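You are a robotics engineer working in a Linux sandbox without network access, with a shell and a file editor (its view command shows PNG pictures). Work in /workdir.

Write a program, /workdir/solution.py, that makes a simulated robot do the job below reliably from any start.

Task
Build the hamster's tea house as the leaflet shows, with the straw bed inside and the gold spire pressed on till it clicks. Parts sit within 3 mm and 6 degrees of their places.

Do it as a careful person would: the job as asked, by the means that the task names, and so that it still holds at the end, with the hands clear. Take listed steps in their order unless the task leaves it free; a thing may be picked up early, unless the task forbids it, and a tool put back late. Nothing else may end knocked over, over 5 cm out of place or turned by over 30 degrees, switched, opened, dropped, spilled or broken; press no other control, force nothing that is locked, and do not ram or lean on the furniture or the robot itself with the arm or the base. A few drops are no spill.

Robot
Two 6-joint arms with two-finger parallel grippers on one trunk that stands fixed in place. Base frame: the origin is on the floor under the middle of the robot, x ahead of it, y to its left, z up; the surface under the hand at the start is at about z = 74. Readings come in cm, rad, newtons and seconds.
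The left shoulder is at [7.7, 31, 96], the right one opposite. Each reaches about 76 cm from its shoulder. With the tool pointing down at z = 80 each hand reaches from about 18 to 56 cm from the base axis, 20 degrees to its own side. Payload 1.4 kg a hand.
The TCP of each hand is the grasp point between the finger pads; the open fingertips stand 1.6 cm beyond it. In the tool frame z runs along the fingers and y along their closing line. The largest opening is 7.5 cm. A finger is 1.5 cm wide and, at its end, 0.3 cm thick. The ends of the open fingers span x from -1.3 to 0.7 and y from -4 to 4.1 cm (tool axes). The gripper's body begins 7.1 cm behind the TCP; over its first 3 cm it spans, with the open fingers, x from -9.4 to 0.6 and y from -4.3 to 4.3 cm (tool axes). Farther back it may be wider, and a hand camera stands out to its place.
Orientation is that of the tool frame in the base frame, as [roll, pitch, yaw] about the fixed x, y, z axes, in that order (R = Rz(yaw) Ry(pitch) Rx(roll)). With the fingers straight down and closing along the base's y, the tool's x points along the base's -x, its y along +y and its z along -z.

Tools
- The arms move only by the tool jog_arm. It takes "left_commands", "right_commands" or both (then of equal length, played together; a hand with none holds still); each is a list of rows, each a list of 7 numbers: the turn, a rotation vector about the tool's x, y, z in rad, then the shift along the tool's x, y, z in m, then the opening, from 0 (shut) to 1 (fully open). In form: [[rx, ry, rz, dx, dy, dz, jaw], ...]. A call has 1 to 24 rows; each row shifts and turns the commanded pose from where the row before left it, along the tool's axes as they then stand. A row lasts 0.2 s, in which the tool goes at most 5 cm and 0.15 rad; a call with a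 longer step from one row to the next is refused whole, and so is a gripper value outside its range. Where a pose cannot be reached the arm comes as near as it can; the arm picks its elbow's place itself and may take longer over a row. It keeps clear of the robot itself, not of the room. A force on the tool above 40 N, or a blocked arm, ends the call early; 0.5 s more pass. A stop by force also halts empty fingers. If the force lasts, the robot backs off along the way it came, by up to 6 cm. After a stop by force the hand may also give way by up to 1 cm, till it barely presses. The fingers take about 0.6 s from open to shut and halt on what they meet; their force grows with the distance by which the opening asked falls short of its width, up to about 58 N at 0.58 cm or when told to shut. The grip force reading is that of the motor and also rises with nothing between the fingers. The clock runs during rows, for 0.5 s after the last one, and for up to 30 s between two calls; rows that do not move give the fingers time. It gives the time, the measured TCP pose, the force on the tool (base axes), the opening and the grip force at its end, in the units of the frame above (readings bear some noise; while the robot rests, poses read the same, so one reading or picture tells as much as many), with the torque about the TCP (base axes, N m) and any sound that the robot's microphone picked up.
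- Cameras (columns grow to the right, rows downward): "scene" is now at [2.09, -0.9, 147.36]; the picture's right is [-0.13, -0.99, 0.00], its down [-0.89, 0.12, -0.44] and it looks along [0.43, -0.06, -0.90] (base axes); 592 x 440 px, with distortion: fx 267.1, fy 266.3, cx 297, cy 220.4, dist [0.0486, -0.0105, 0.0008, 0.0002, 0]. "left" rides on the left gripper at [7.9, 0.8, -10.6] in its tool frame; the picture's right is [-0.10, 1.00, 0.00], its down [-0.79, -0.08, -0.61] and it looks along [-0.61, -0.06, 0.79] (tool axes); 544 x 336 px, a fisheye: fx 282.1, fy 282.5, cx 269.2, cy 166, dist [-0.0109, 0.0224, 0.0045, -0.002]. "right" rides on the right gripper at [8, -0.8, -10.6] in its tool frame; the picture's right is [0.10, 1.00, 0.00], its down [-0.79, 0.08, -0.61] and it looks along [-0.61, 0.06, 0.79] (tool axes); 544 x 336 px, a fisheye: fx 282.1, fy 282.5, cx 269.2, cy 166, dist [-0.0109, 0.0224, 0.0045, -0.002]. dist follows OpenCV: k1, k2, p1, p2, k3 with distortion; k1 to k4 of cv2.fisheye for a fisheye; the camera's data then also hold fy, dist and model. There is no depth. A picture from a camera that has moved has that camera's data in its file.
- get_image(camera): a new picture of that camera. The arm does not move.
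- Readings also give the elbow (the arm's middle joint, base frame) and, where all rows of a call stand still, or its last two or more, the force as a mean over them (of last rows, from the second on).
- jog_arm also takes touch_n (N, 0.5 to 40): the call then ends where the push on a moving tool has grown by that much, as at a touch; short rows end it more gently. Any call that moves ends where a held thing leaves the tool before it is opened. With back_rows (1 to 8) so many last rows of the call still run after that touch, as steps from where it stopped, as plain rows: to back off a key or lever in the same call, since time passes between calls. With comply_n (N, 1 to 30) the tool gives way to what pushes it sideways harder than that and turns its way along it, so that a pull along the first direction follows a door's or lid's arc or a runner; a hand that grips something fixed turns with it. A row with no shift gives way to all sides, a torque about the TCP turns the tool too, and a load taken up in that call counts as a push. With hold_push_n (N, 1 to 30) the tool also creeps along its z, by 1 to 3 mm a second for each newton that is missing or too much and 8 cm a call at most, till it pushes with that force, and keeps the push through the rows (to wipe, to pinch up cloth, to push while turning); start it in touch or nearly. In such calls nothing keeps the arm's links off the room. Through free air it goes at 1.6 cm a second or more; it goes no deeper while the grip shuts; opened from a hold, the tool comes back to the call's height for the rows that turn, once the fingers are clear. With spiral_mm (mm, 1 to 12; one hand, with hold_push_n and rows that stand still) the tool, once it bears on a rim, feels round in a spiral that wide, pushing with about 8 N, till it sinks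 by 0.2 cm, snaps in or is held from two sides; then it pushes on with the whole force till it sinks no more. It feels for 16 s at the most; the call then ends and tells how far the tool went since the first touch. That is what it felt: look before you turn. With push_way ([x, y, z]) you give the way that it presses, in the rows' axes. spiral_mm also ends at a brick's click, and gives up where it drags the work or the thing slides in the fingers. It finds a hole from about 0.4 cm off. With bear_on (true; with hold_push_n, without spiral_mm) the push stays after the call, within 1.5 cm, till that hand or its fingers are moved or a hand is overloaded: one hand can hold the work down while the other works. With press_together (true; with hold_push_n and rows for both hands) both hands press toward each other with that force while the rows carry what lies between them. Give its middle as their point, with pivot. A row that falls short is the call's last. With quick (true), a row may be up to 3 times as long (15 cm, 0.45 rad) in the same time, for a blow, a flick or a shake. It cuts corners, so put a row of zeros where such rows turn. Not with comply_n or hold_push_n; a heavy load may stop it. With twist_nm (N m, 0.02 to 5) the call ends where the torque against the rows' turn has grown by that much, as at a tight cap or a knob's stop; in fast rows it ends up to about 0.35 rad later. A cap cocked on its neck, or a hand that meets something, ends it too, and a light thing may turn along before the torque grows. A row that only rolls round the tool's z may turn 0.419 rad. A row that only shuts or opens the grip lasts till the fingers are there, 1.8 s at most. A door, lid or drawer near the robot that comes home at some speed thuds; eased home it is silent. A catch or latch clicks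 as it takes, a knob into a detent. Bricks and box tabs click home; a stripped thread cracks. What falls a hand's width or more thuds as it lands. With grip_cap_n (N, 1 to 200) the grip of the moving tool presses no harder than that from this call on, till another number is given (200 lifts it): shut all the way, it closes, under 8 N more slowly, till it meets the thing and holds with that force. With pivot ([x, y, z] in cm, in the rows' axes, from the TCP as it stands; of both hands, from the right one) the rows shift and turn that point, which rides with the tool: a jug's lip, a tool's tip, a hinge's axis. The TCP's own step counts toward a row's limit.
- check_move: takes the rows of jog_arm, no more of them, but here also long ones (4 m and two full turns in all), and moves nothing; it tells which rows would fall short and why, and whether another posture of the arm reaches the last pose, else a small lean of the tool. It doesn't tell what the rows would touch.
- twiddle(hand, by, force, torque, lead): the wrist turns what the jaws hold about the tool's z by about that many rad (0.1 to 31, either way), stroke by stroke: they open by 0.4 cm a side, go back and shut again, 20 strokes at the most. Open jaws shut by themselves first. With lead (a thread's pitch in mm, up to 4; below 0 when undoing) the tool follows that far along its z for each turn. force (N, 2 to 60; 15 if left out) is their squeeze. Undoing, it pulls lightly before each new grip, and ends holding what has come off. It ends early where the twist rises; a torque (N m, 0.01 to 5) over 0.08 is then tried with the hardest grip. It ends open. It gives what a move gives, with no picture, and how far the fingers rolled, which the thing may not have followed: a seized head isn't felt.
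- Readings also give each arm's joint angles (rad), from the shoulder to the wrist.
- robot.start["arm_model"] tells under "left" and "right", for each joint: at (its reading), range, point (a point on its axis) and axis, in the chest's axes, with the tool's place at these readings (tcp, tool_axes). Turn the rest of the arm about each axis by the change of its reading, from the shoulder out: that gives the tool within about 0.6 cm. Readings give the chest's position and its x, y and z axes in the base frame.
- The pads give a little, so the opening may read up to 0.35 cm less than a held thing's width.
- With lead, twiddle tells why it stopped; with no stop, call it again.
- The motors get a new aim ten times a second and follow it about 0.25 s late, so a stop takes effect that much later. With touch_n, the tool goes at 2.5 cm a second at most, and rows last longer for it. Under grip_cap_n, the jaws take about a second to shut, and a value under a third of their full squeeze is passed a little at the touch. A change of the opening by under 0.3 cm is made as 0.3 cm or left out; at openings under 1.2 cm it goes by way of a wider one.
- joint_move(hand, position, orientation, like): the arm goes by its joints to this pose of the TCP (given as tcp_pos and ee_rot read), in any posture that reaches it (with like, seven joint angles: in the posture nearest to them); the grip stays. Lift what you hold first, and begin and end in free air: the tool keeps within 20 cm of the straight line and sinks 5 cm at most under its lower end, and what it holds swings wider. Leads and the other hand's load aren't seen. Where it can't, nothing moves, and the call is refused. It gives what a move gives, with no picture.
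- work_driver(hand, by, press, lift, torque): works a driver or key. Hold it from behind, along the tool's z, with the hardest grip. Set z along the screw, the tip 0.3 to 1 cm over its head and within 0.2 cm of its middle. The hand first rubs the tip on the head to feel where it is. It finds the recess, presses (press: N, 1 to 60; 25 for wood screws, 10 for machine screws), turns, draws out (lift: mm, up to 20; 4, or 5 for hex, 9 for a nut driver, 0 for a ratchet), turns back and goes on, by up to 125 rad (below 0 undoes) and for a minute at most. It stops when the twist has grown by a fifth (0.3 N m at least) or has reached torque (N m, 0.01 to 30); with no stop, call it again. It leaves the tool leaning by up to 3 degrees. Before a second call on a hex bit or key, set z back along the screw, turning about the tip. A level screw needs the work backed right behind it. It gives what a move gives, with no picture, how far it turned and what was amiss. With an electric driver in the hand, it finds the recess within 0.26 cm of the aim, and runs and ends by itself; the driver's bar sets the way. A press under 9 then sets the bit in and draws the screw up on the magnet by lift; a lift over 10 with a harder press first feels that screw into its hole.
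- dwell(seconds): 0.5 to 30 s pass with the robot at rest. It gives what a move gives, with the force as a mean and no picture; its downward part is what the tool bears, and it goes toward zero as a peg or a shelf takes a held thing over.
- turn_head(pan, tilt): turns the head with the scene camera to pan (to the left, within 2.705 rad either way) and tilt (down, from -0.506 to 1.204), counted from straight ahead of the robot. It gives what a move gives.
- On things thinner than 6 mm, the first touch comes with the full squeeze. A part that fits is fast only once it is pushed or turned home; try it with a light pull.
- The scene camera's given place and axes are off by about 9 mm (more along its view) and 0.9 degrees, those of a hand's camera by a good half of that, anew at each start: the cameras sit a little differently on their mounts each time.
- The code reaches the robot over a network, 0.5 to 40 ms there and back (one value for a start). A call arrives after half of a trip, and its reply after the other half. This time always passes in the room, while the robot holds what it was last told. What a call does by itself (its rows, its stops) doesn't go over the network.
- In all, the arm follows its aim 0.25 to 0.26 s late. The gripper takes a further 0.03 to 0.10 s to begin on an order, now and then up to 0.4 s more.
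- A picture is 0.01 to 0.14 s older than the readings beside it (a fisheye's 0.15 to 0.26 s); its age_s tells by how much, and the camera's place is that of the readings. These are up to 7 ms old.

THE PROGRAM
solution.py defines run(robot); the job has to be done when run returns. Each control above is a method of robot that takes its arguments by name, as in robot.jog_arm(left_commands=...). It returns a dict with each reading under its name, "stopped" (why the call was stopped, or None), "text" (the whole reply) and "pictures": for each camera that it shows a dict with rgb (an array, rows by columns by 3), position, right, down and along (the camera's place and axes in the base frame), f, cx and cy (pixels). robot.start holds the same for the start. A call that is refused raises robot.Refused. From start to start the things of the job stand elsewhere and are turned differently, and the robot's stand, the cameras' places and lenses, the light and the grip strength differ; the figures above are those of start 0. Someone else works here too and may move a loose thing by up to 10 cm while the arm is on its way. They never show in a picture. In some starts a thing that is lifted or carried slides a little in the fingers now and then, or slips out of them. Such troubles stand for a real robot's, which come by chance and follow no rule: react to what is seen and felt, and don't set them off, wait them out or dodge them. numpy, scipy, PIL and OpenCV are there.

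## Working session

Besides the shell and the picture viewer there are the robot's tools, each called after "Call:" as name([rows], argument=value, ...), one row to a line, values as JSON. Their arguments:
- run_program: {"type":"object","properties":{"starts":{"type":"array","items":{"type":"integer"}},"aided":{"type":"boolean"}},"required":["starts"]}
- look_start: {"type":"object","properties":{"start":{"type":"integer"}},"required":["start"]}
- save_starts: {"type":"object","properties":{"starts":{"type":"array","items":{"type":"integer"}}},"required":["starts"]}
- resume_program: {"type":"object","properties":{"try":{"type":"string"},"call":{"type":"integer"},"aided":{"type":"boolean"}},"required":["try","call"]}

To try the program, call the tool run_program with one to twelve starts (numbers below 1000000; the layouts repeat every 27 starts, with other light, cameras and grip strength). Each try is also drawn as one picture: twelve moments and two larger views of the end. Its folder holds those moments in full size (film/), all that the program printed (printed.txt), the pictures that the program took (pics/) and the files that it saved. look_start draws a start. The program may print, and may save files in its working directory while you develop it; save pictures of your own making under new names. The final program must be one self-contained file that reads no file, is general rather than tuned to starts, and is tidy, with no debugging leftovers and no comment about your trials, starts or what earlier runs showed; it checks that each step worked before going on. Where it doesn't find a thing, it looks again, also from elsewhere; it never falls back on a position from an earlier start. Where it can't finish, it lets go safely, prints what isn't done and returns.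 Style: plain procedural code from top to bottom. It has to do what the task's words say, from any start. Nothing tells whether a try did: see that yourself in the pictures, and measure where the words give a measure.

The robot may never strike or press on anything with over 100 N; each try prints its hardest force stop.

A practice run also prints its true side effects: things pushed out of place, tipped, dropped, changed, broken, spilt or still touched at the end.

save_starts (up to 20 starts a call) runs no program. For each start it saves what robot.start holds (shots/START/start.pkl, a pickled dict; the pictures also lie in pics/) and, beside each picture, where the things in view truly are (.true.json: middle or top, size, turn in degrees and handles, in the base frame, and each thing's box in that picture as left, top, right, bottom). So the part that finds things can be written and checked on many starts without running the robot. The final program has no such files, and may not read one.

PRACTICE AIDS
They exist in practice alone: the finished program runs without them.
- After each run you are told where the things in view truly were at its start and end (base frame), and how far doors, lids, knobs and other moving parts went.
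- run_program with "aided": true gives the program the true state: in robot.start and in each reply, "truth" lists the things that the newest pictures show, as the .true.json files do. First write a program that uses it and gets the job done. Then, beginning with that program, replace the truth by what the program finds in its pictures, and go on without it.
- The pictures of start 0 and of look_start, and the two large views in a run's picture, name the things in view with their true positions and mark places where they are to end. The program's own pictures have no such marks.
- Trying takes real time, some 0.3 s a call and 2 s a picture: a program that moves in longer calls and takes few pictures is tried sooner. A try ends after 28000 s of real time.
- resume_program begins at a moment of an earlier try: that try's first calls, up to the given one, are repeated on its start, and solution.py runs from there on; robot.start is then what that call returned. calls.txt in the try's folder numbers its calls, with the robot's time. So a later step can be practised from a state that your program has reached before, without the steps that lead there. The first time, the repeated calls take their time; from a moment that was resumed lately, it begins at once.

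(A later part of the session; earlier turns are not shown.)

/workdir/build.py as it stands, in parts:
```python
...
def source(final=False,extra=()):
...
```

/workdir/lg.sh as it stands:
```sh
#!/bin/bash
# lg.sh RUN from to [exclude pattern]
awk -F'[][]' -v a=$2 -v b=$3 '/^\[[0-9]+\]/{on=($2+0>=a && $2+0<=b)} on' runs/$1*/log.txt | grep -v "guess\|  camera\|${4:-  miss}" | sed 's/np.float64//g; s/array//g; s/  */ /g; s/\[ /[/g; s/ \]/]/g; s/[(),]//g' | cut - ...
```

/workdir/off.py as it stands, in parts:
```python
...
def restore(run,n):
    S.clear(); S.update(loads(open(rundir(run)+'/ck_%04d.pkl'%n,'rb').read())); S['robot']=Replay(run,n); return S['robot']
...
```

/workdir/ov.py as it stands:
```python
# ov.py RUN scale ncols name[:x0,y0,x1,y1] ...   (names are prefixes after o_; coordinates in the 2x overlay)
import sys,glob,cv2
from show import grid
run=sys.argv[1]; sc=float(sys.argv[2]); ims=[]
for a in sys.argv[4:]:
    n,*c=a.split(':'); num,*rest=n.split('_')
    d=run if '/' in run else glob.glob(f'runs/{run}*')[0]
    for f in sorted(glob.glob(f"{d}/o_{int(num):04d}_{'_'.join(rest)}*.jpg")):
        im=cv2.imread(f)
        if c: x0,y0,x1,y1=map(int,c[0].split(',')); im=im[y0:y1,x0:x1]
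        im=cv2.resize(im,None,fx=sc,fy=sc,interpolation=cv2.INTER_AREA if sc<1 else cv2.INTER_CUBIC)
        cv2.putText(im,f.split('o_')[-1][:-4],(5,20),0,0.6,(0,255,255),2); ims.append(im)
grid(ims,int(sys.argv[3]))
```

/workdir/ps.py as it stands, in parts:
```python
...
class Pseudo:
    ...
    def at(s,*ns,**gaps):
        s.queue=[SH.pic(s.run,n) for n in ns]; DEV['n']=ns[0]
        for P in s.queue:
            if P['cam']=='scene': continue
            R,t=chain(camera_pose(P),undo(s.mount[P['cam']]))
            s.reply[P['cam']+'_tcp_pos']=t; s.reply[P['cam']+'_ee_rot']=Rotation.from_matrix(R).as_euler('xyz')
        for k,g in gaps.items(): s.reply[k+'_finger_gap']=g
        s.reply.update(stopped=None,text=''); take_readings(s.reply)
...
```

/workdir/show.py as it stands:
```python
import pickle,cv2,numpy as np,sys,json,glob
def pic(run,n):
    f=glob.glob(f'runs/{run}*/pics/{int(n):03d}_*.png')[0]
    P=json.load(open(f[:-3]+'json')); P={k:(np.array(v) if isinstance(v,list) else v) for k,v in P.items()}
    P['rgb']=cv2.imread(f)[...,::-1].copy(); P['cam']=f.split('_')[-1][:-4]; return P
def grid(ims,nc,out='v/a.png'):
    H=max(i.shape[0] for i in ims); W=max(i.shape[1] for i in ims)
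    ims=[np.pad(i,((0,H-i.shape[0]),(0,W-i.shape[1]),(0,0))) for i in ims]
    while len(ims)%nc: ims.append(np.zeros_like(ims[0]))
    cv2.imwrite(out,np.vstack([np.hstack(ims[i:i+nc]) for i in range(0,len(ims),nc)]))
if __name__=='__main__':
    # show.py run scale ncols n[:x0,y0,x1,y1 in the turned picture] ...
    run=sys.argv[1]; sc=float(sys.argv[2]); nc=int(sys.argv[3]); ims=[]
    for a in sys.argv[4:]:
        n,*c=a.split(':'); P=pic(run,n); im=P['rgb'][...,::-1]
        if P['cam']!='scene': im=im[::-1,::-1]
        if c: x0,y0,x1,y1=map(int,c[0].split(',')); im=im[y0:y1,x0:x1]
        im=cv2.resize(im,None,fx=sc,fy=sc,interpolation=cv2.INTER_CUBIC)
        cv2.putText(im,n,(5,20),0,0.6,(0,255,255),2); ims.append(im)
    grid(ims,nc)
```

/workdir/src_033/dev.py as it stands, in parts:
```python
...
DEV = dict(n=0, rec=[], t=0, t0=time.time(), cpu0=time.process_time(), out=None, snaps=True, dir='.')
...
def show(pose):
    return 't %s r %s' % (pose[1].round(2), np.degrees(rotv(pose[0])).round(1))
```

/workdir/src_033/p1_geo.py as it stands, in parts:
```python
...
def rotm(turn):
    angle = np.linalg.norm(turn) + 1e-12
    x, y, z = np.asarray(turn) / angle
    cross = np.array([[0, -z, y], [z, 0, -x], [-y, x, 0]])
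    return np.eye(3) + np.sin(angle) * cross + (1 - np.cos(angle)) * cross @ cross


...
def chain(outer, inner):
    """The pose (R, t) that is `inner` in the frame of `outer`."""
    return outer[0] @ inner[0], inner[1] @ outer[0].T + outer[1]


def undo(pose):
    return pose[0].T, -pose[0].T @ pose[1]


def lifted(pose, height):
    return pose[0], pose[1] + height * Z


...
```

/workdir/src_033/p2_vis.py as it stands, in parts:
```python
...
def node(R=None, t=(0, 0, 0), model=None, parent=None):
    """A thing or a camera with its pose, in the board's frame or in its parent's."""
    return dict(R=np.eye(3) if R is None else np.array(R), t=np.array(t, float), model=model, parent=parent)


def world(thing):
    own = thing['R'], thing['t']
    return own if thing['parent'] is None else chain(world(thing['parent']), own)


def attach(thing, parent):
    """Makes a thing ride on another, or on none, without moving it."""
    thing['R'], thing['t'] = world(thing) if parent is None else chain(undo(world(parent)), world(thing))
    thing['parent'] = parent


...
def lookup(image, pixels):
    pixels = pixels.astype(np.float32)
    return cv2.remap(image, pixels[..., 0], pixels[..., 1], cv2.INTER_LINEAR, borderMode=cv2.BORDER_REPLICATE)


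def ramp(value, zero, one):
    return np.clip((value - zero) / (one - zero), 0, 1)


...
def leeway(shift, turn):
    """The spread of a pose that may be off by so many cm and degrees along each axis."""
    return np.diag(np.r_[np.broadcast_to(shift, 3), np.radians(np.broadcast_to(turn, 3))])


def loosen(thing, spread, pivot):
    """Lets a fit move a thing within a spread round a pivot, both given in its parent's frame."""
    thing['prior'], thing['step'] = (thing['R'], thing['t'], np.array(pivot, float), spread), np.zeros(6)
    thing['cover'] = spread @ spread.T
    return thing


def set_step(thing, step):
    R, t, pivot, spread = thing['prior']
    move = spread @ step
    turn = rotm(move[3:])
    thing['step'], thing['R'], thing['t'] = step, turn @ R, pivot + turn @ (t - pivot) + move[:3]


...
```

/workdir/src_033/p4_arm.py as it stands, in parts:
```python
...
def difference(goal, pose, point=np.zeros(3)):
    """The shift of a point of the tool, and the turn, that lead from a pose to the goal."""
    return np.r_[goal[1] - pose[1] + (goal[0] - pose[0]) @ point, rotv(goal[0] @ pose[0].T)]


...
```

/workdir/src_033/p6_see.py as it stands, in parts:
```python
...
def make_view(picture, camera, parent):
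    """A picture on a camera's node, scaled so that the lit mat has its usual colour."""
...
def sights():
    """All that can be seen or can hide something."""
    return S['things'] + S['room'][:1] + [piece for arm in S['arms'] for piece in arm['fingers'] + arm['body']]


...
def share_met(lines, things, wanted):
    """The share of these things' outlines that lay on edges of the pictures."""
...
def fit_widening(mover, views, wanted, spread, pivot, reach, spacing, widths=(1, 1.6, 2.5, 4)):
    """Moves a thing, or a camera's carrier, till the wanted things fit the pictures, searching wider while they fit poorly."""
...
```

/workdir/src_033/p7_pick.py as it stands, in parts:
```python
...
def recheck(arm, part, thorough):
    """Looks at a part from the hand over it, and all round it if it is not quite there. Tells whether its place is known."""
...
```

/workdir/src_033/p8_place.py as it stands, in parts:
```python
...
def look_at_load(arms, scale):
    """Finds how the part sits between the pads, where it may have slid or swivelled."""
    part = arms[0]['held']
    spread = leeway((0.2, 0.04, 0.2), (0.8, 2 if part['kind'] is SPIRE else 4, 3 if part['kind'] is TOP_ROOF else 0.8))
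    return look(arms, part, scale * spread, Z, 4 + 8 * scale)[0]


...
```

View /workdir/v/a.png

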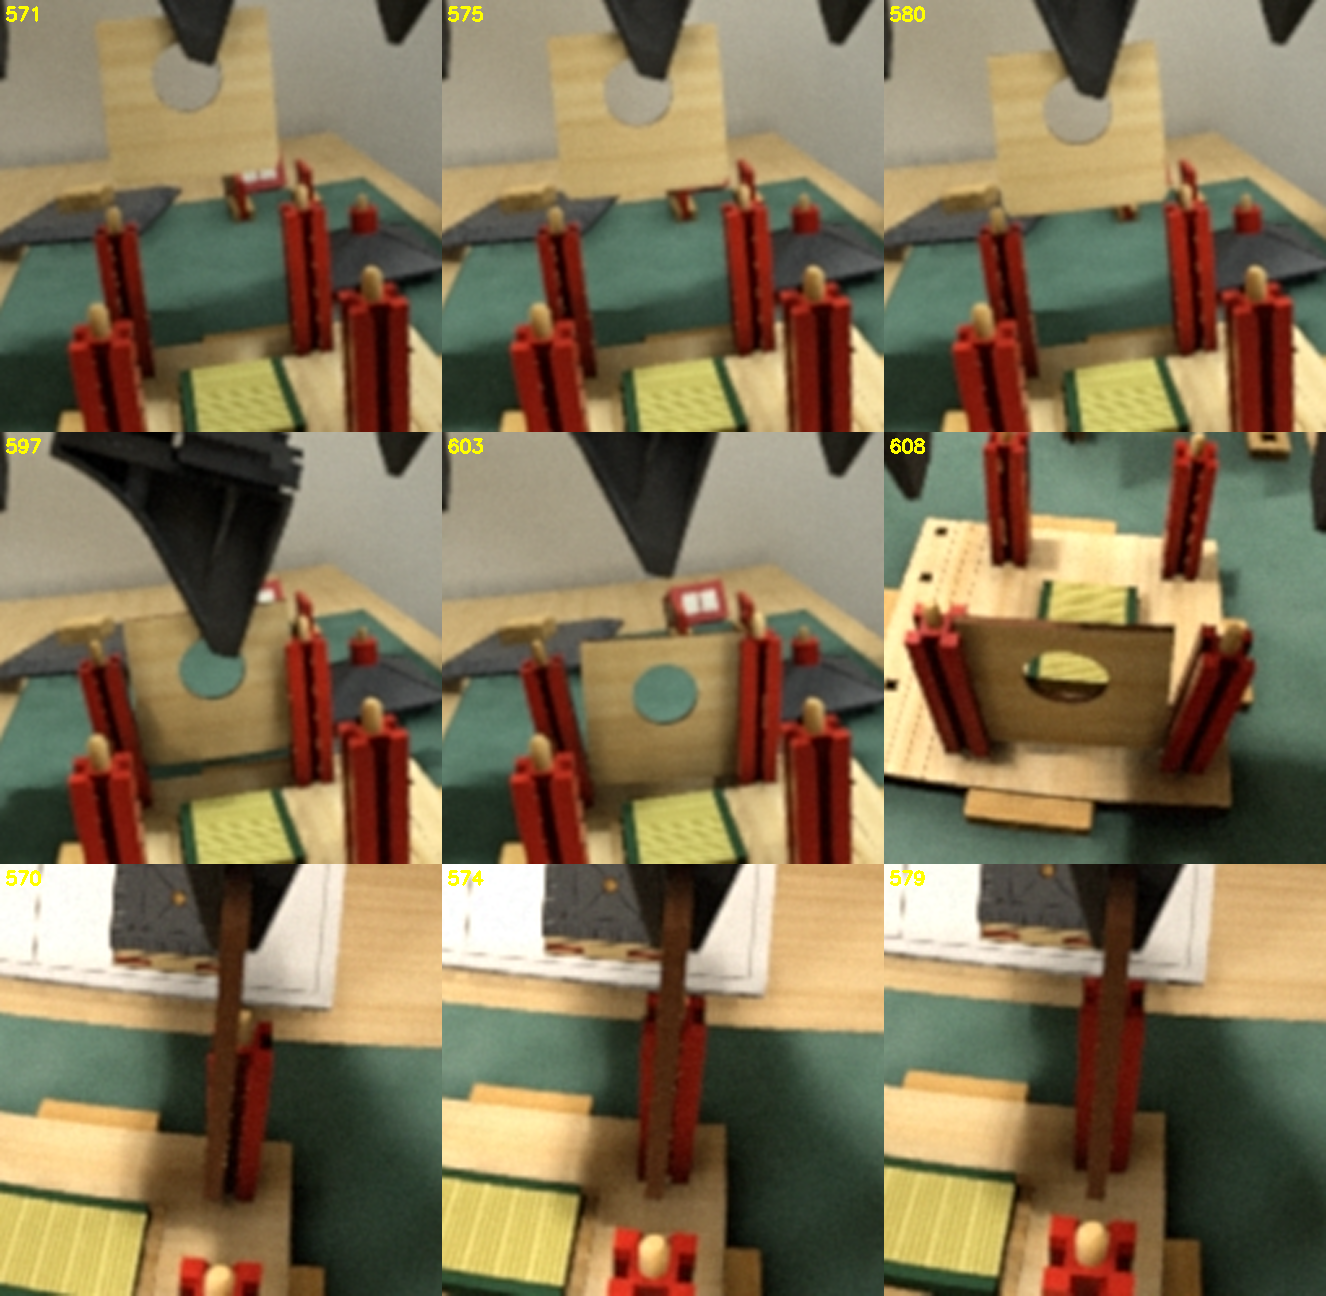

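```bash
cd /workdir && ./lg.sh 035_start279 380 400 'miss \|widen\|follow' 150 | head; cat > p279.py <<'E'
exec(open('ps.py').read())
restore('035_start279',380)
P=S['robot']=Pseudo('034_start279','035_start279'); DEV['snaps']=True
L,R=S['arms']; part=S['parts']['windows'][0]
A=R
P.at(554,right=2.56); recheck(A,part,False)
P.at(557); recheck(A,part,False)
pose=lifted(world(A['tool']),-1.8)
part['R'],part['t']=chain(undo(pose),world(part)); part['parent']=A['tool']
print('in hand',show((part['R'],part['t'])))
part['R']=rotm(np.cross(part['R'][:,0]*np.sign(part['R'][1,0]),Y))@part['R']; part['t']=part['t']-Y*(part['R']@[0,0,6.2]+part['t'])[1]
A['held']=part; A['width']=.36; part['fixed']=False
for ns,sc in (((570,571),1),((574,575),.4),((579,580),.4),((596,597),.4)):
    P.at(*ns,right=.32,left=6.83); look_at_load([R,L],sc); print('   hand',show((part['R'],part['t'])))
E
python3 p279.py; python3 ov.py v/ 1.5 4 570_0:420,300,720,672 570_1:420,300,720,672 574_0:420,300,720,672 574_1:420,300,720,672  579_0:420,300,720,672 579_1:420,300,720,672 596_0:420,300,720,672 596_1:420,300,720,672
```

```text
[380] look ['left' 0.76 [-0.  -0.05 -0.05 -0.06 -0.04 -0.01] 'right' 0.73 [-0.01 0.  0.  0.05 0.02 0.]]
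[380] part post 0.73 [0.03 -0.02 0.02 -0.12 -0.16 -0.19] t [-2.67 5.38 1.22] r [-0.1 -0.2 -0.2]
[380] placed 0.73 [-0.03 0.02 -0.02 0.12 0.16 0.19]
[380] ===== step 5 wall robot t 502.80 real 703.07 cpu 67.68
[380] plan right 1.65 open 2.56 lean 22.50 t [-8.2 21.39 6.52] r [-114.9 114.9 22.9] to t [1.5 -5.4 3.2] r [-0. -0. -90.] 5.2 2
[387] look ['right' 0.76 [-0.01 -0.25 -0.3  -0.6  -0.29 -0.06]]
[387] part wall 0.69 [-0.02 -0. 0. 0.02 0.12 -0.08] t [-8.22 22.5 0.] r [0. 0.1 -0.1]
[390] look ['right' 0.78 [0.07 -0.03 -0.  -0.05 -0.07 -0.]]
[390] part wall 0.85 [-0.01 -0.01 0. -0.04 0.03 0.05] t [-8.23 22.48 0.] r [-0. 0.2 -0.]
[554] look [('right', np.float64(0.75), array([-0.03, -0.16, -0.3 , -0.76, -0.47,  0.01]))]
[554]   part wall 0.79 [-0.02 -0.02 -0.    0.01  0.12 -0.05] t [-8.22 22.48 -0.  ] r [ 0.   0.1 -0. ]
[557] look [('right', np.float64(0.78), array([ 0.09, -0.05, -0.02, -0.03, -0.01, -0.08]))]
[557]   part wall 0.85 [ 0.01 -0.01  0.   -0.09 -0.09 -0.02] t [-8.21 22.47  0.  ] r [-0.1  0.  -0.1]
in hand t [ 0.9  -0.22  5.82] r [ 115.3 -115.9  -23.3]
[570] look [('right', np.float64(0.77), array([0.18, 0.21, 0.02, 1.08, 0.01, 0.22])), ('left', np.float64(0.76), array([ 0.18, -0.13,  0.12,  0.04, -0.44,  0.1 ]))]
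[570]   part wall 0.33 [ 0.37  0.03  0.61 -0.05  2.23 -0.96] t [ 1.83 -4.95 10.48] r [ -0.3   1.4 -88.2]
   hand t [1.45 0.02 6.39] r [ 113.  -115.   -24.6]
[574] look [('right', np.float64(0.76), array([-0.01,  0.02,  0.01,  0.03,  0.03,  0.07])), ('left', np.float64(0.76), array([ 0.  , -0.01, -0.01, -0.01,  0.03,  0.02]))]
[574]   part wall 0.42 [ 0.05  0.   -0.06 -0.11 -1.14  0.18] t [ 1.58 -5.2   9.8 ] r [  0.9   0.3 -89.1]
   hand t [1.39 0.03 6.36] r [ 113.8 -115.4  -23.4]
[579] look [('right', np.float64(0.78), array([-0.01,  0.06, -0.01,  0.02, -0.  ,  0.11])), ('left', np.float64(0.74), array([-0.  , -0.01, -0.  ,  0.01, -0.01, -0.02]))]
[579]   part wall 0.58 [ 0.03 -0.   -0.03 -0.04 -0.53 -0.02] t [ 1.76 -5.32  9.03] r [  0.7  -0.2 -89.2]
   hand t [1.37 0.04 6.35] r [ 114.1 -115.8  -22.8]
[596] look [('right', np.float64(0.8), array([ 0.03, -0.1 ,  0.01,  0.08,  0.03, -0.07])), ('left', np.float64(0.68), array([ 0.  , -0.01, -0.01, -0.03,  0.01,  0.03]))]
[596]   part wall 0.66 [-0.01 -0.    0.01 -0.07 -0.13 -0.02] t [ 1.46 -5.46  3.22] r [ -0.6   0.6 -89.2]
   hand t [1.35 0.04 6.36] r [ 114.1 -115.8  -22.6]
```

View /workdir/v/a.png

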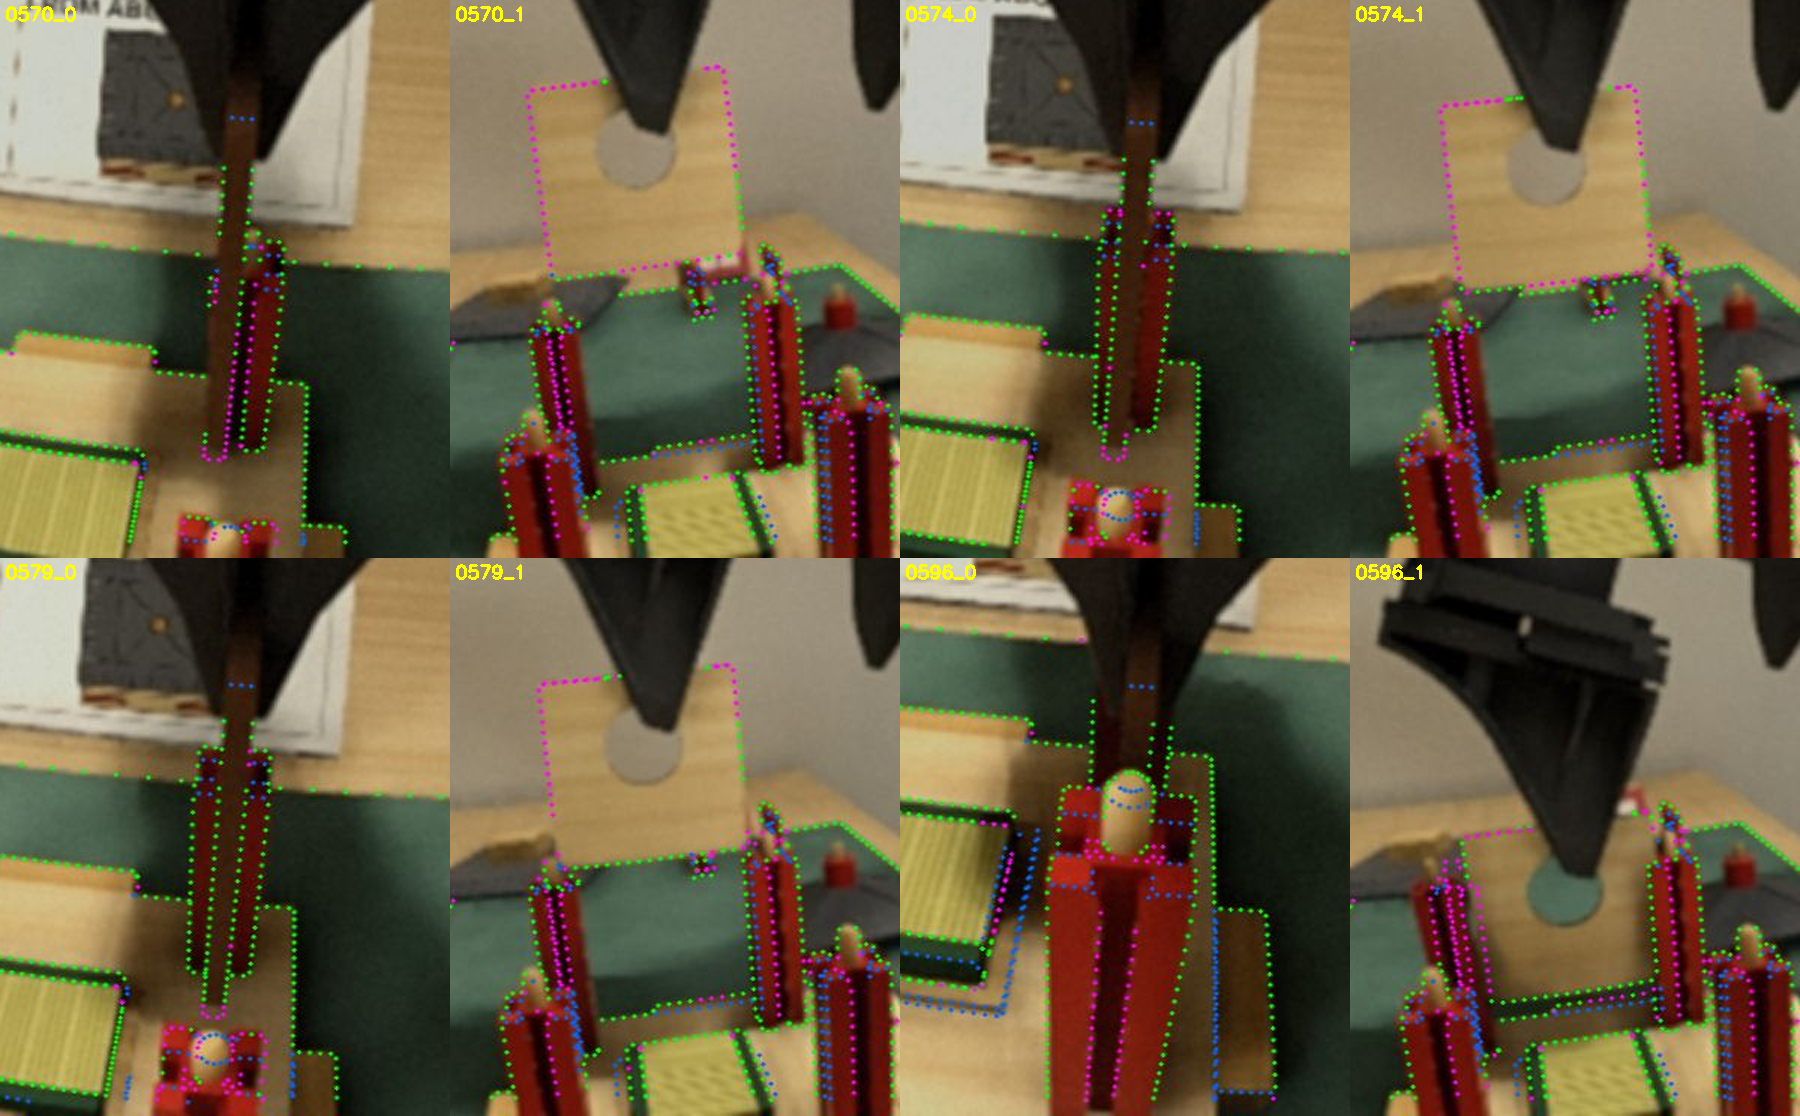

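```bash
cd /workdir && sed -n '/^def edge_scores/,/^def leeway/p' src/p2_vis.py; cat hb4.py | head -80; ls -la *.pkl 2>/dev/null; ls bench* hb* hs* 2>/dev/null
```

```text
def edge_scores(view, lines, reach):
    """For each line, how much each half-pixel step along it looks like its edge, and the edge's finer place there."""
    steps = np.arange(-2 * reach - 4, 2 * reach + 5) / 2
    normal = lines['normal'][:, None]
    pixels = lines['pixel'][:, None] + normal * steps[:, None]
    profile = sum(lookup(view['rgb'], pixels + normal[..., ::-1] * [k, -k]) for k in (-1, 0, 1)) / 3
    profile = gaussian_filter1d(profile, 1.0, axis=1)
    slope = np.linalg.norm(profile[:, 2:] - profile[:, :-2], axis=2)
    before, here, after = slope[:, 2:-4], slope[:, 3:-3], slope[:, 4:-2]
    finer = steps[4:-4] + 0.25 * np.clip((before - after) / np.minimum(before - 2 * here + after, -1e-6), -1, 1)
    strength = ramp(here / (profile[:, 4:-4].max(2) + 25), 0.03, 0.16) * (here >= before) * (here > after)
    change = np.zeros_like(here)
    for colour in range(1, HAND + 1):
        for side, sign in ((0, 1), (1, -1)):
            i = np.flatnonzero(lines['colour'][:, side] == colour)
            if len(i):
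                fits = lookup(view['maps'][colour], pixels[i])
                change[i] += sign * (fits[:, :-8] - fits[:, 8:])
    change[(lines['colour'] != ANY).all(1)] *= 0.65
    change[lines['colour'][:, 0] == lines['colour'][:, 1]] = 0.15
    return strength * np.clip(change, 0.5 * lines['faint'][:, None], 1) * inside(view, pixels[:, 4:-4], 2), finer


def leeway(shift, turn):
# benchmark of held-wall fits: hb2.py variant [stride]
import sys,pickle,build
var=sys.argv[1]
import glob
src=build.source() if var=='n' else ''.join(open(f).read()+'\n\n'+(open('src/dev.py').read() if 'p1_' in f else '') for f in sorted(glob.glob('src_032/p*.py')))
def sub(a,b):
    global src
    assert src.count(a)==1,a; src=src.replace(a,b)
if 'a' in var:
    sub("    keep = own.any(1) &","    colour[:, :2] = np.where(colour[:, :2] == BROWN, colour[:, 2:4], colour[:, :2])\n    keep = own.any(1) &")
if 'b' in var:
    sub("    return strength * np.clip(change, 0, 1)","    change[((lines['colour'] == WOOD) | (lines['colour'] == ANY)).all(1)] = np.maximum(change[((lines['colour'] == WOOD) | (lines['colour'] == ANY)).all(1)], 0.22)\n    return strength * np.clip(change, 0, 1)")
for key,val in (('d',0.3),('e',0.5)):
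  if key in var:
    sub("    return strength * np.clip(change, 0, 1)","    w=(np.sort(lines['colour']) == (ANY, WOOD)).all(1); change[w] = np.maximum(change[w], %f)\n    return strength * np.clip(change, 0, 1)"%val)
if 'c' in var:
    sub("            lines['slopes'] = line_slopes(","""            eye=world(view)[1]
            rays=rays_of(view, lines['pixel'][:,None]+lines['normal'][:,None]*(np.arange(-2*reach-3,2*reach+4)/2)[:,None])
            on=(np.abs(eye[:2]-rays[...,:2]*eye[2]/rays[...,2:])<MAT).all(2)&(rays[...,2]<0)
            lines['score']=lines['score']*(on[:,6:]==on[:,:-6])
            lines['slopes'] = line_slopes(""")
build.source=lambda *a: src
from off import *
H=pickle.load(open('HB2.pkl','rb'))
restore('032_start110',532); base=sights(); kinds=[t.get('kind') for t in base]
rng=np.random.default_rng(1); res=[]
sel=[h for k,h in enumerate(H) if k%int(sys.argv[2])==0 and h['run'] not in ('032_start110','028_start83')] if sys.argv[2].isdigit() else [h for h in H if h['run']==sys.argv[2]]
prev={}
for h in sel:
    things=[node(R,t,b['model']) for (_,R,t,_),b in zip(h['things'],base)]
    fit_widening.__globals__['sights']=lambda: things
    k=(len(things)-10)+5*(h['pics'][0][0]=='right')
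    tool=node(things[k]['R'],(things[k]['t']+things[k+1]['t'])/2)
    part=things[h['held']]; attach(part,tool); ref=part['R'],part['t']
    if not sys.argv[2].isdigit():
        key=(h['held'],round(ref[0][1,0]),round(ref[0][0,1],0),round(ref[0][0,2]*2)); ref=prev.setdefault(key,ref)
    S['gain']=dict(h['gain'])
    views=[]
    for (c,p),cam in zip(h['pics'],h['cams']):
        v=make_view(dict(p,rgb=cv2.imread(p['file'])[...,::-1].copy()),c,None); v['R'],v['t']=cam; views.append(v)
    spread=leeway((0.2,0.04,0.2),(0.8,4,0.8)); row=[h['run'],h['n'],h['held']]
    d=rng.standard_normal(6)
    for scale,off in ((0.4,0*d),(1,1.5*d)):
        part['R'],part['t']=ref; set_step(loosen(part,spread,Z),off)
        fit_widening(part,views,[part],scale*spread,Z,4+8*scale,3,(1,2.5))
        lines=fit([(v,things,[part]) for v in views],[part],4,3.5)
        e=difference(chain(world(tool),ref),world(part))
        row+= [share_met(lines,things,[part]),np.linalg.norm(e[:3]),np.linalg.norm(e[:2]),np.degrees(np.linalg.norm(e[3:])),int(lines['met'].sum())]
        if scale<1:
            R,t=world(part); seat=min([(1.5,5.4),(1.5,-5.4),(-2.7,0),(5.7,0)],key=lambda p:np.linalg.norm(t[:2]-p))
            ins=np.r_[t[:2]-seat,0]@R if np.linalg.norm(t[:2]-seat)<0.8 and t[2]<7 else np.full(3,np.nan)
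    res.append(row+list(np.abs(ins[:2])))
    if not sys.argv[2].isdigit(): print(row[1],np.round(row[3:],2))
pickle.dump(res,open('v/hb_%s.pkl'%var,'wb'))
for k in sorted({r[2] for r in res}):
    A=np.array([r[3:] for r in res if r[2]==k])
    print(var,k,len(A),'share',np.percentile(A[:,0],[0,10,50]).round(2),'met',np.median(A[:,4]),'still',np.percentile(A[:,1],[50,90,100]).round(2),'perturbed',np.percentile(A[:,6],[50,75,90,100]).round(2),'bad',(A[:,6]>0.3).mean().round(2),'in seat',np.nanpercentile(A[:,10],[50,90]).round(3),np.nanpercentile(A[:,11],[50,90]).round(3))
-rw-r--r-- 1 agent agent 3457825 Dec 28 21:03 HB.pkl
-rw-r--r-- 1 agent agent 2281438 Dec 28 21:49 HB2.pkl
-rw-r--r-- 1 agent agent    2799 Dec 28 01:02 T.pkl
-rw-r--r-- 1 agent agent    7826 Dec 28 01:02 V.pkl
-rw-r--r-- 1 agent agent 1907529 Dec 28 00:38 log.pkl
hb.py
hb2.py
hb3.py
hb4.py
hs.py
```

```bash
cd /workdir && cat hb3.py; cat hj.py; python3 hj.py 033 035 2>&1 | tail -40
```

```text
# collects held-wall looks -> HB2.pkl
from off import *
import re
out=[]
for d in sorted(sum([glob.glob('runs/%s*'%r) for r in sys.argv[1:]],[])):
    run=d[5:]
    try: looks=pickle.load(open(d+'/looks.pkl','rb')); rec=load_rec(run+'') 
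    except Exception as e: print(run,e); continue
    first={}
    for n,cams,things,gain in looks:
        held=[k for k,t in enumerate(things) if t[0] in ('post','wide roof','pointed roof','railing','wall') and t[3]]
        if len(held)!=1 or len(cams)!=2: continue
        pics=[list(rec[m][2]['pictures'].items())[0] for m in (n-1,n)]
        out.append(dict(run=run,n=n,cams=cams,things=things,gain=gain,held=held[0],pics=pics))
    print(run,len(out))
pickle.dump(out,open('HB2.pkl','wb'))
# in-hand fits: shares and jumps per part
import re,glob,collections,sys
import numpy as np
D=collections.defaultdict(list); J=[]
for d in sorted(sum([glob.glob('runs/%s*'%r) for r in sys.argv[1:]],[])):
    try: L=open(d+'/log.txt').read().splitlines()
    except: continue
    held=False; step=''; k=0
    for l in L:
        m=re.search(r'===== (step \d+ .*?) robot',l)
        if m: step=m[1]
        if re.search(r'\] gap ',l): held=True; k=0
        if re.search(r'\] (placed|plan|find)',l): held=False
        m=re.search(r'^\[(\d+)\]   part (\w+( roof)?) (\S+) \[(.*?)\]',l)
        if m: last=(int(m[1]),m[2],float(m[4]),np.array(m[5].split(),float))
        if held and re.search(r'\] (line up|lowered)',l) and int(l[1:l.index(']')])==last[0] and last[2]>=0:
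            D[step].append((last[2],np.linalg.norm(last[3][:3]),np.linalg.norm(last[3][3:]),d[5:],last[0],k)); k+=1; last=(0,'',-1,0)
for k,v in sorted(D.items(),key=lambda kv:int(kv[0].split()[1]) if kv[0] else -1):
    print(k,len(v),'share',np.percentile([x[0] for x in v],[0,2,10,50]).round(2),'jump',np.percentile([x[1] for x in v if x[5]],[50,90,98,100]).round(2),'first',np.percentile([x[1] for x in v if not x[5]],[50,90,100]).round(2))
    print('     ',[(x[3],x[4],x[0],round(float(x[1]),2)) for x in sorted(v,key=lambda x:-x[1])[:7] if x[1]>0.25])
step 0 bed 53 share [0.68 0.69 0.75 0.86] jump [0.01 0.13 0.21 0.29] first [0.05 0.13 0.42]
      [('035_start273', 81, 0.81, 0.42), ('033_start137', 87, 0.88, 0.29)]
step 1 post 67 share [0.5  0.51 0.53 0.61] jump [0.01 0.02 0.04 0.06] first [0.05 0.11 0.15]
      []
step 2 post 55 share [0.5  0.51 0.54 0.6 ] jump [0.01 0.03 0.04 0.04] first [0.04 0.06 0.08]
      []
step 3 post 53 share [0.54 0.55 0.57 0.6 ] jump [0.01 0.03 0.04 0.04] first [0.04 0.08 0.15]
      []
step 4 post 48 share [0.5  0.52 0.55 0.61] jump [0.01 0.04 0.06 0.1 ] first [0.05 0.11 0.12]
      []
step 5 wall 73 share [0.31 0.36 0.56 0.87] jump [0.01 0.03 0.08 0.13] first [0.07 0.1  0.13]
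      []
step 6 wall 69 share [0.55 0.64 0.75 0.91] jump [0.01 0.02 0.06 0.27] first [0.07 0.18 0.29]
      [('033_start133', 384, 0.9, 0.29), ('033_start140', 425, 0.63, 0.27)]
step 7 wall 73 share [0.55 0.67 0.78 0.88] jump [0.02 0.05 0.19 0.24] first [0.08 0.19 0.51]
      [('033_start112', 452, 0.76, 0.51)]
step 8 wall 138 share [0.48 0.59 0.63 0.82] jump [0.01 0.03 0.05 0.05] first [0.08 0.16 1.51]
      [('033_start137', 618, 0.77, 1.51)]
step 9 railing 60 share [0.62 0.64 0.76 0.86] jump [0.02 0.04 0.06 0.06] first [0.11 0.19 0.24]
      []
step 10 railing 67 share [0.63 0.67 0.73 0.83] jump [0.03 0.05 0.07 0.08] first [0.12 0.23 0.25]
      []
step 11 wide roof 58 share [0.71 0.72 0.74 0.8 ] jump [0.   0.01 0.03 0.04] first [0.04 0.2  0.45]
      [('033_start128', 773, 0.82, 0.45)]
step 12 storey 50 share [0.83 0.85 0.85 0.89] jump [0.01 0.02 0.03 0.04] first [0.04 0.1  0.31]
      [('033_start112', 768, 0.94, 0.31)]
step 13 pointed roof 58 share [0.48 0.48 0.53 0.64] jump [0.01 0.02 0.1  0.18] first [0.11 0.22 0.24]
      []
step 14 spire 57 share [0.38 0.43 0.51 0.72] jump [0.01 0.02 0.03 0.04] first [0.06 0.12 0.16]
      []
```

```bash
cd /workdir && sed -i "s/t\[0\] in ('post','wide roof','pointed roof','railing','wall')/t[0] in ('wall',)/" hb3.py && python3 hb3.py 033 035 | tail -1 && cat >> p279.py <<'E'
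import show as SH
out=[]
for n,cams,things,gain in DEV['looks']:
    held=[k for k,t in enumerate(things) if t[0]=='wall' and t[3]]
    if len(held)!=1 or len(cams)!=2: continue
    pics=[]
    for m in (n,n+1):
        p=SH.pic('034_start279',m); p.pop('rgb'); p['file']=glob.glob('runs/034_start279/pics/%03d_*.png'%m)[0]; pics.append((p['cam'],p))
    out.append(dict(run='034_start279',n=n,cams=cams,things=things,gain=gain,held=held[0],pics=pics))
pickle.dump(out,open('HB279.pkl','wb'))
E
python3 p279.py >/dev/null; cat > hb5.py <<'E'
# benchmark of held-wall fits: hb5.py variant [stride|run]
import sys,pickle,build,glob
var=sys.argv[1]
src=build.source() if var=='n' else ''.join(open(f).read()+'\n\n'+(open('src/dev.py').read() if 'p1_' in f else '') for f in sorted(glob.glob('src_033/p*.py')))
def sub(a,b):
    global src
    assert src.count(a)==1,a; src=src.replace(a,b)
for key,val in (('a',2),('b',3),('c',4)):
    if key in var: sub("ramp(here / (profile[:, 4:-4].max(2) + 25), 0.03, 0.16)","ramp(np.where(lines['faint'],%f,1)[:,None]*here / (profile[:, 4:-4].max(2) + 25), 0.03, 0.16)"%val)
if 'w' in var:
    sub("    profile = gaussian_filter1d(profile, 1.0, axis=1)","    i=lines['faint']\n    if i.any(): profile[i]=sum(lookup(view['rgb'], pixels[i] + normal[i][..., ::-1] * [k, -k]) for k in range(-3,4)) / 7\n    profile = gaussian_filter1d(profile, 1.0, axis=1)")
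build.source=lambda *a: src
from off import *
H=pickle.load(open('HB2.pkl','rb'))+pickle.load(open('HB279.pkl','rb'))
restore('035_start279',380); base=sights()
rng=np.random.default_rng(1); res=[]
sel=[h for k,h in enumerate(H) if k%int(sys.argv[2])==0] if sys.argv[2].isdigit() else [h for h in H if h['run']==sys.argv[2]]*4
for h in sel:
    things=[node(R,t,b['model']) for (_,R,t,_),b in zip(h['things'],base)]
    fit_widening.__globals__['sights']=lambda: things
    k=(len(things)-10)+5*(h['pics'][0][0]=='right')
    tool=node(things[k]['R'],(things[k]['t']+things[k+1]['t'])/2)
    part=things[h['held']]; attach(part,tool); ref=part['R'],part['t']
    S['gain']=dict(h['gain'])
    views=[]
    for (c,p),cam in zip(h['pics'],h['cams']):
        v=make_view(dict(p,rgb=cv2.imread(p['file'])[...,::-1].copy()),c,None); v['R'],v['t']=cam; views.append(v)
    spread=leeway((0.2,0.04,0.2),(0.8,4,0.8)); row=[h['run'],h['n'],h['held']]
    d=rng.standard_normal(6)*[2.5,1,2.5,1,1,1]
    for scale,off in ((0.4,0*d),(1,d),(0.4,0.4*d)):
        part['R'],part['t']=ref; set_step(loosen(part,spread,Z),off)
        if 'fit_load' in globals(): fit_load(views,part,scale)
        else: fit_widening(part,views,[part],scale*spread,Z,4+8*scale,3,(1,2.5))
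        lines=fit([(v,things,[part]) for v in views],[part],4,3.5)
        e=difference(chain(world(tool),ref),world(part))
        lev=np.array([0,0,0.])@part['R'].T+part['t']-Z; J=np.hstack([np.eye(3),np.cross(np.eye(3),lev).T]); C=J@part['cover']@J.T; a=part['R'][:,1]
        row+= [share_met(lines,things,[part]),np.linalg.norm(e[:3]),np.linalg.norm(e[:2]),np.degrees(np.linalg.norm(e[3:])),np.sqrt(a@C@a)]
    res.append(row)
    if not sys.argv[2].isdigit(): print(row[1],np.round(row[3:],2))
pickle.dump(res,open('v/hb_%s.pkl'%var,'wb'))
for k in sorted({r[2] for r in res}):
    A=np.array([r[3:] for r in res if r[2]==k])
    print(var,k,len(A),'share',np.percentile(A[:,0],[0,10,50]).round(2),'still',np.percentile(A[:,2],[50,90,100]).round(2),'slid',np.percentile(A[:,7],[50,75,90,100]).round(2),'bad',(A[:,7]>0.15).mean().round(2),'small',np.percentile(A[:,12],[50,75,90,100]).round(2),'bad',(A[:,12]>0.15).mean().round(2))
E
(python3 hb5.py o 034_start279 | tail -17 > v/o.txt &  python3 hb5.py b 034_start279 | tail -17 > v/b.txt; wait); cat v/o.txt v/b.txt
```

```text
035_start279 354
570 [0.33 0.01 0.   0.03 0.06 0.38 0.06 0.06 0.58 0.06 0.39 0.05 0.05 0.34 0.07]
574 [0.43 0.03 0.02 0.55 0.06 0.43 0.29 0.29 0.92 0.06 0.42 0.07 0.07 0.33 0.07]
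579 [0.58 0.   0.   0.19 0.06 0.58 0.01 0.01 0.11 0.08 0.58 0.03 0.   0.39 0.07]
596 [0.62 0.02 0.02 0.15 0.1  0.72 0.29 0.29 1.07 0.09 0.59 0.03 0.02 1.22 0.11]
570 [0.33 0.01 0.   0.03 0.06 0.32 0.13 0.04 3.12 0.07 0.23 0.25 0.23 2.49 0.11]
574 [0.43 0.03 0.02 0.55 0.06 0.36 1.18 1.14 2.48 0.13 0.42 0.03 0.03 1.18 0.07]
579 [0.58 0.   0.   0.19 0.06 0.6  0.04 0.04 0.65 0.07 0.57 0.12 0.12 0.63 0.08]
596 [0.62 0.02 0.02 0.15 0.1  0.65 0.03 0.03 0.1  0.12 0.64 0.02 0.02 0.13 0.1 ]
570 [0.33 0.01 0.   0.03 0.06 0.34 0.07 0.06 1.16 0.08 0.34 0.05 0.04 0.41 0.07]
574 [0.43 0.03 0.02 0.55 0.06 0.45 0.25 0.2  4.5  0.07 0.41 0.24 0.2  3.25 0.07]
579 [0.58 0.   0.   0.19 0.06 0.53 0.06 0.05 0.66 0.08 0.58 0.09 0.08 0.45 0.08]
596 [0.62 0.02 0.02 0.15 0.1  0.82 0.19 0.17 1.58 0.11 0.55 0.41 0.36 2.54 0.12]
570 [0.33 0.01 0.   0.03 0.06 0.31 0.21 0.21 1.03 0.07 0.3  0.14 0.14 0.55 0.07]
574 [0.43 0.03 0.02 0.55 0.06 0.39 0.53 0.52 4.78 0.06 0.37 0.32 0.32 2.8  0.1 ]
579 [0.58 0.   0.   0.19 0.06 0.51 0.58 0.58 0.13 0.07 0.54 0.22 0.22 0.13 0.07]
596 [0.62 0.02 0.02 0.15 0.1  0.75 0.2  0.19 1.81 0.11 0.66 0.19 0.19 0.93 0.1 ]
o 9 16 share [0.33 0.33 0.5 ] still [0.01 0.02 0.02] slid [0.18 0.29 0.55 1.14] bad 0.56 small [0.1  0.2  0.28 0.36] bad 0.38
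570 [0.67 0.04 0.02 0.84 0.04 0.71 0.07 0.07 0.97 0.04 0.67 0.05 0.05 0.42 0.04]
574 [0.77 0.03 0.02 0.57 0.04 0.77 0.04 0.03 0.64 0.04 0.76 0.04 0.03 0.51 0.04]
579 [0.83 0.02 0.01 0.05 0.05 0.84 0.04 0.03 0.3  0.05 0.84 0.04 0.03 0.4  0.05]
596 [0.77 0.01 0.   0.06 0.1  0.74 0.29 0.28 1.13 0.09 0.66 0.03 0.01 1.29 0.11]
570 [0.67 0.04 0.02 0.84 0.04 0.68 0.11 0.08 1.64 0.05 0.65 0.11 0.07 1.49 0.04]
574 [0.77 0.03 0.02 0.57 0.04 0.78 0.05 0.05 1.01 0.04 0.77 0.04 0.03 0.83 0.04]
579 [0.83 0.02 0.01 0.05 0.05 0.83 0.02 0.02 0.35 0.05 0.83 0.03 0.03 0.23 0.05]
596 [0.77 0.01 0.   0.06 0.1  0.76 0.05 0.04 0.26 0.12 0.74 0.02 0.02 0.25 0.1 ]
570 [0.67 0.04 0.02 0.84 0.04 0.72 0.07 0.06 1.23 0.04 0.63 0.04 0.03 0.49 0.04]
574 [0.77 0.03 0.02 0.57 0.04 0.68 0.27 0.24 4.05 0.06 0.75 0.11 0.11 1.89 0.05]
579 [0.83 0.02 0.01 0.05 0.05 0.84 0.06 0.05 0.65 0.05 0.87 0.07 0.05 0.45 0.05]
596 [0.77 0.01 0.   0.06 0.1  0.84 0.21 0.19 1.77 0.11 0.61 0.38 0.32 2.4  0.11]
570 [0.67 0.04 0.02 0.84 0.04 0.63 0.11 0.07 1.78 0.04 0.56 0.04 0.03 0.54 0.04]
574 [0.77 0.03 0.02 0.57 0.04 0.77 0.06 0.05 0.94 0.04 0.79 0.07 0.07 1.05 0.04]
579 [0.83 0.02 0.01 0.05 0.05 0.85 0.04 0.03 0.15 0.05 0.82 0.1  0.1  0.35 0.06]
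596 [0.77 0.01 0.   0.06 0.1  0.78 0.23 0.22 1.96 0.11 0.7  0.17 0.17 0.9  0.1 ]
b 9 16 share [0.67 0.67 0.77] still [0.02 0.02 0.02] slid [0.06 0.11 0.23 0.28] bad 0.25 small [0.04 0.08 0.14 0.32] bad 0.12
```

```bash
cd /workdir && time (for v in o a b cw; do echo $v; done | xargs -P2 -I{} sh -c 'python3 hb5.py {} 2 > v/{}.txt'); cat v/o.txt v/a.txt v/b.txt v/cw.txt
```

```text
o 7 68 share [0.52 0.63 0.8 ] still [0.   0.01 0.03] slid [0.04 0.1  0.16 1.51] bad 0.1 small [0.03 0.06 0.1  0.41] bad 0.09
o 8 38 share [0.42 0.78 0.87] still [0.01 0.03 0.06] slid [0.05 0.13 0.28 0.45] bad 0.24 small [0.06 0.13 0.22 0.26] bad 0.21
o 9 38 share [0.33 0.46 0.86] still [0.   0.01 0.04] slid [0.04 0.15 0.41 1.29] bad 0.26 small [0.03 0.12 0.3  0.49] bad 0.18
o 10 35 share [0.65 0.76 0.9 ] still [0.   0.01 0.01] slid [0.03 0.06 0.52 1.43] bad 0.2 small [0.02 0.07 0.4  1.05] bad 0.23
a 7 68 share [0.52 0.63 0.84] still [0.   0.01 0.03] slid [0.04 0.1  0.21 1.49] bad 0.12 small [0.03 0.06 0.1  0.4 ] bad 0.09
a 8 38 share [0.42 0.78 0.88] still [0.01 0.03 0.06] slid [0.06 0.13 0.28 0.69] bad 0.24 small [0.05 0.13 0.22 0.26] bad 0.21
a 9 38 share [0.36 0.69 0.9 ] still [0.   0.01 0.04] slid [0.03 0.07 0.21 1.1 ] bad 0.16 small [0.03 0.05 0.18 0.49] bad 0.13
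a 10 35 share [0.68 0.77 0.91] still [0.   0.01 0.02] slid [0.03 0.06 0.44 1.46] bad 0.2 small [0.02 0.13 0.4  1.04] bad 0.26
b 7 68 share [0.52 0.63 0.84] still [0.   0.01 0.03] slid [0.04 0.1  0.21 1.49] bad 0.12 small [0.04 0.06 0.12 0.79] bad 0.1
b 8 38 share [0.42 0.79 0.88] still [0.   0.03 0.06] slid [0.06 0.13 0.33 0.72] bad 0.24 small [0.06 0.13 0.22 0.26] bad 0.21
b 9 38 share [0.36 0.71 0.9 ] still [0.   0.02 0.06] slid [0.04 0.08 0.21 0.94] bad 0.16 small [0.03 0.07 0.19 0.49] bad 0.13
b 10 35 share [0.68 0.77 0.91] still [0.   0.01 0.03] slid [0.03 0.06 0.46 1.47] bad 0.17 small [0.02 0.13 0.41 1.14] bad 0.26
cw 7 68 share [0.53 0.63 0.84] still [0.01 0.02 0.04] slid [0.04 0.1  0.16 1.48] bad 0.1 small [0.03 0.07 0.12 0.77] bad 0.1
cw 8 38 share [0.42 0.8  0.88] still [0.01 0.04 0.06] slid [0.06 0.23 0.39 0.76] bad 0.32 small [0.05 0.13 0.22 0.33] bad 0.21
cw 9 38 share [0.38 0.71 0.9 ] still [0.   0.02 0.09] slid [0.04 0.1  0.25 1.14] bad 0.16 small [0.03 0.07 0.17 0.48] bad 0.11
cw 10 35 share [0.71 0.77 0.91] still [0.   0.01 0.03] slid [0.03 0.06 0.15 1.52] bad 0.11 small [0.02 0.11 0.4  1.08] bad 0.23
real	3m6.733s
user	6m5.597s
sys	0m0.932s
```

```bash
cd /workdir && cat > hbr.py <<'E'
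import pickle,sys,numpy as np
np.set_printoptions(precision=2,suppress=True,linewidth=200)
H={(h['run'],h['n']):h for h in pickle.load(open('HB2.pkl','rb'))+pickle.load(open('HB279.pkl','rb'))}
for var in sys.argv[2:]:
    R=[r for r in pickle.load(open('v/hb_%s.pkl'%var,'rb')) if H[r[0],r[1]]['things'][r[2]][2][2]>8]
    A=np.array([r[3:] for r in R])
    print(var,len(A),'share',np.percentile(A[:,0],[0,10,50]),'sigma',np.percentile(A[:,4],[50,90,100]),'still',np.percentile(A[:,2],[50,90,100]),'slid',np.percentile(A[:,7],[50,75,90,100]),'bad',(A[:,7]>0.15).sum(),'small',np.percentile(A[:,12],[50,75,90,100]),'bad',(A[:,12]>0.15).sum())
    if sys.argv[1]=='v':
        for r in R:
            if r[10]>0.15 or r[15]>0.15: print('  ',r[:3],np.array(r[3:]))
E
python3 hbr.py q o a cw; python3 hbr.py v b
```

```text
o 120 share [0.33 0.74 0.89] sigma [0.03 0.05 0.07] still [0.   0.01 0.02] slid [0.03 0.06 0.11 1.51] bad 10 small [0.02 0.05 0.1  0.49] bad 10
a 120 share [0.61 0.81 0.9 ] sigma [0.03 0.04 0.06] still [0.   0.01 0.02] slid [0.03 0.05 0.08 1.49] bad 6 small [0.02 0.04 0.08 0.49] bad 8
cw 120 share [0.69 0.82 0.91] sigma [0.03 0.04 0.06] still [0.   0.01 0.09] slid [0.03 0.06 0.11 1.48] bad 7 small [0.02 0.04 0.1  0.77] bad 8
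b 120 share [0.67 0.83 0.91] sigma [0.03 0.04 0.06] still [0.   0.01 0.06] slid [0.03 0.05 0.08 1.49] bad 6 small [0.02 0.05 0.09 0.79] bad 9
   ['033_start112', 457, 8] [0.74 0.02 0.01 0.13 0.06 0.67 0.33 0.33 0.45 0.06 0.7  0.2  0.19 0.29 0.06]
   ['033_start128', 500, 8] [0.89 0.02 0.02 0.14 0.06 0.81 0.27 0.26 0.97 0.09 0.86 0.24 0.24 0.53 0.07]
   ['033_start133', 458, 8] [0.87 0.   0.   0.02 0.04 0.87 0.19 0.04 0.59 0.04 0.88 0.17 0.15 1.28 0.05]
   ['033_start137', 397, 9] [0.95 0.   0.   0.03 0.03 0.69 0.86 0.05 0.77 0.04 0.87 0.16 0.15 0.51 0.04]
   ['033_start138', 337, 9] [0.89 0.01 0.   0.05 0.04 0.72 0.94 0.94 1.07 0.09 0.7  0.49 0.49 1.36 0.06]
   ['033_start144', 538, 8] [0.91 0.   0.   0.02 0.04 0.68 0.68 0.36 4.72 0.06 0.73 0.32 0.08 1.98 0.05]
   ['033_start156', 721, 7] [0.86 0.   0.   0.04 0.03 0.66 1.49 1.49 0.97 0.04 0.62 0.8  0.79 0.32 0.04]
   ['035_start276', 525, 10] [0.94 0.03 0.03 0.2  0.04 0.93 0.05 0.05 0.25 0.05 0.67 0.39 0.39 1.14 0.09]
   ['035_start276', 645, 7] [0.94 0.   0.   0.03 0.03 0.82 0.33 0.33 0.98 0.06 0.82 0.33 0.33 0.98 0.05]
   ['035_start279', 548, 8] [0.75 0.02 0.   0.01 0.04 0.74 0.03 0.01 0.21 0.05 0.7  0.29 0.26 0.98 0.07]
```

```bash
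cd /workdir && python3 - <<'E'
s=open('hb5.py').read()
s=s.replace("build.source=lambda *a: src","""if 'x' in var or 'y' in var or 'z' in var:
    sub("if share > best[0] + 0.07:","if share > best[0] + 0.04:"); sub("        if share > 0.6:\\n            break","        if share > 0.97:\\n            break")
if 'x' in var: src+='''
def fit_load(views,part,scale):
    fit_widening(part,views,[part],scale*leeway((0.2,0.04,0.2),(0.8,4,0.8)),Z,4+8*scale,3,(1,2.5))
'''
if 'y' in var: src+='''
def fit_load(views,part,scale):
    fit_widening(part,views,[part],scale*leeway((0.2,0.04,0.2),(0.8,4,0.8)),Z,4+8*scale,3,(1,2.5))
    fit_widening(part,views,[part],scale*leeway((0.2,0.04,0.2),(0.8,4,0.8)),Z,4+8*scale,3,(1,2.5))
'''
if 'z' in var: src+='''
def fit_load(views,part,scale):
    things=sights(); start=part['R'],part['t']; best=(-1,None)
    spread=leeway((0.2,0.04,0.2),(0.8,4,0.8))
    for along in (0,-0.5,0.5,-1.1,1.1):
        part['R'],part['t']=start[0],start[1]+along*start[0][:,1]
        loosen(part,(scale if along==0 else 1)*spread,Z)
        share=share_met(fit([(v,things,[part]) for v in views],[part],12 if along else int(4+8*scale),3),things,[part])
        share-=0.03*(along!=0)
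        if share>best[0]: best=share,dict(part)
    part.update(best[1])
'''
build.source=lambda *a: src""")
s=s.replace("H=pickle.load(open('HB2.pkl','rb'))+pickle.load(open('HB279.pkl','rb'))","H=[h for h in pickle.load(open('HB2.pkl','rb'))+pickle.load(open('HB279.pkl','rb')) if h['things'][h['held']][2][2]>8]")
open('hb5.py','w').write(s)
E
time (for v in b bx by bz; do echo $v; done | xargs -P2 -I{} sh -c 'python3 hb5.py {} 1 > v/{}.txt'); python3 hbr.py q b bx by; python3 hbr.py v bz
```

```text
Still running in the background as job /tmp/bash_jobs.1000/36027dc33cd6 (pid 16125).
```

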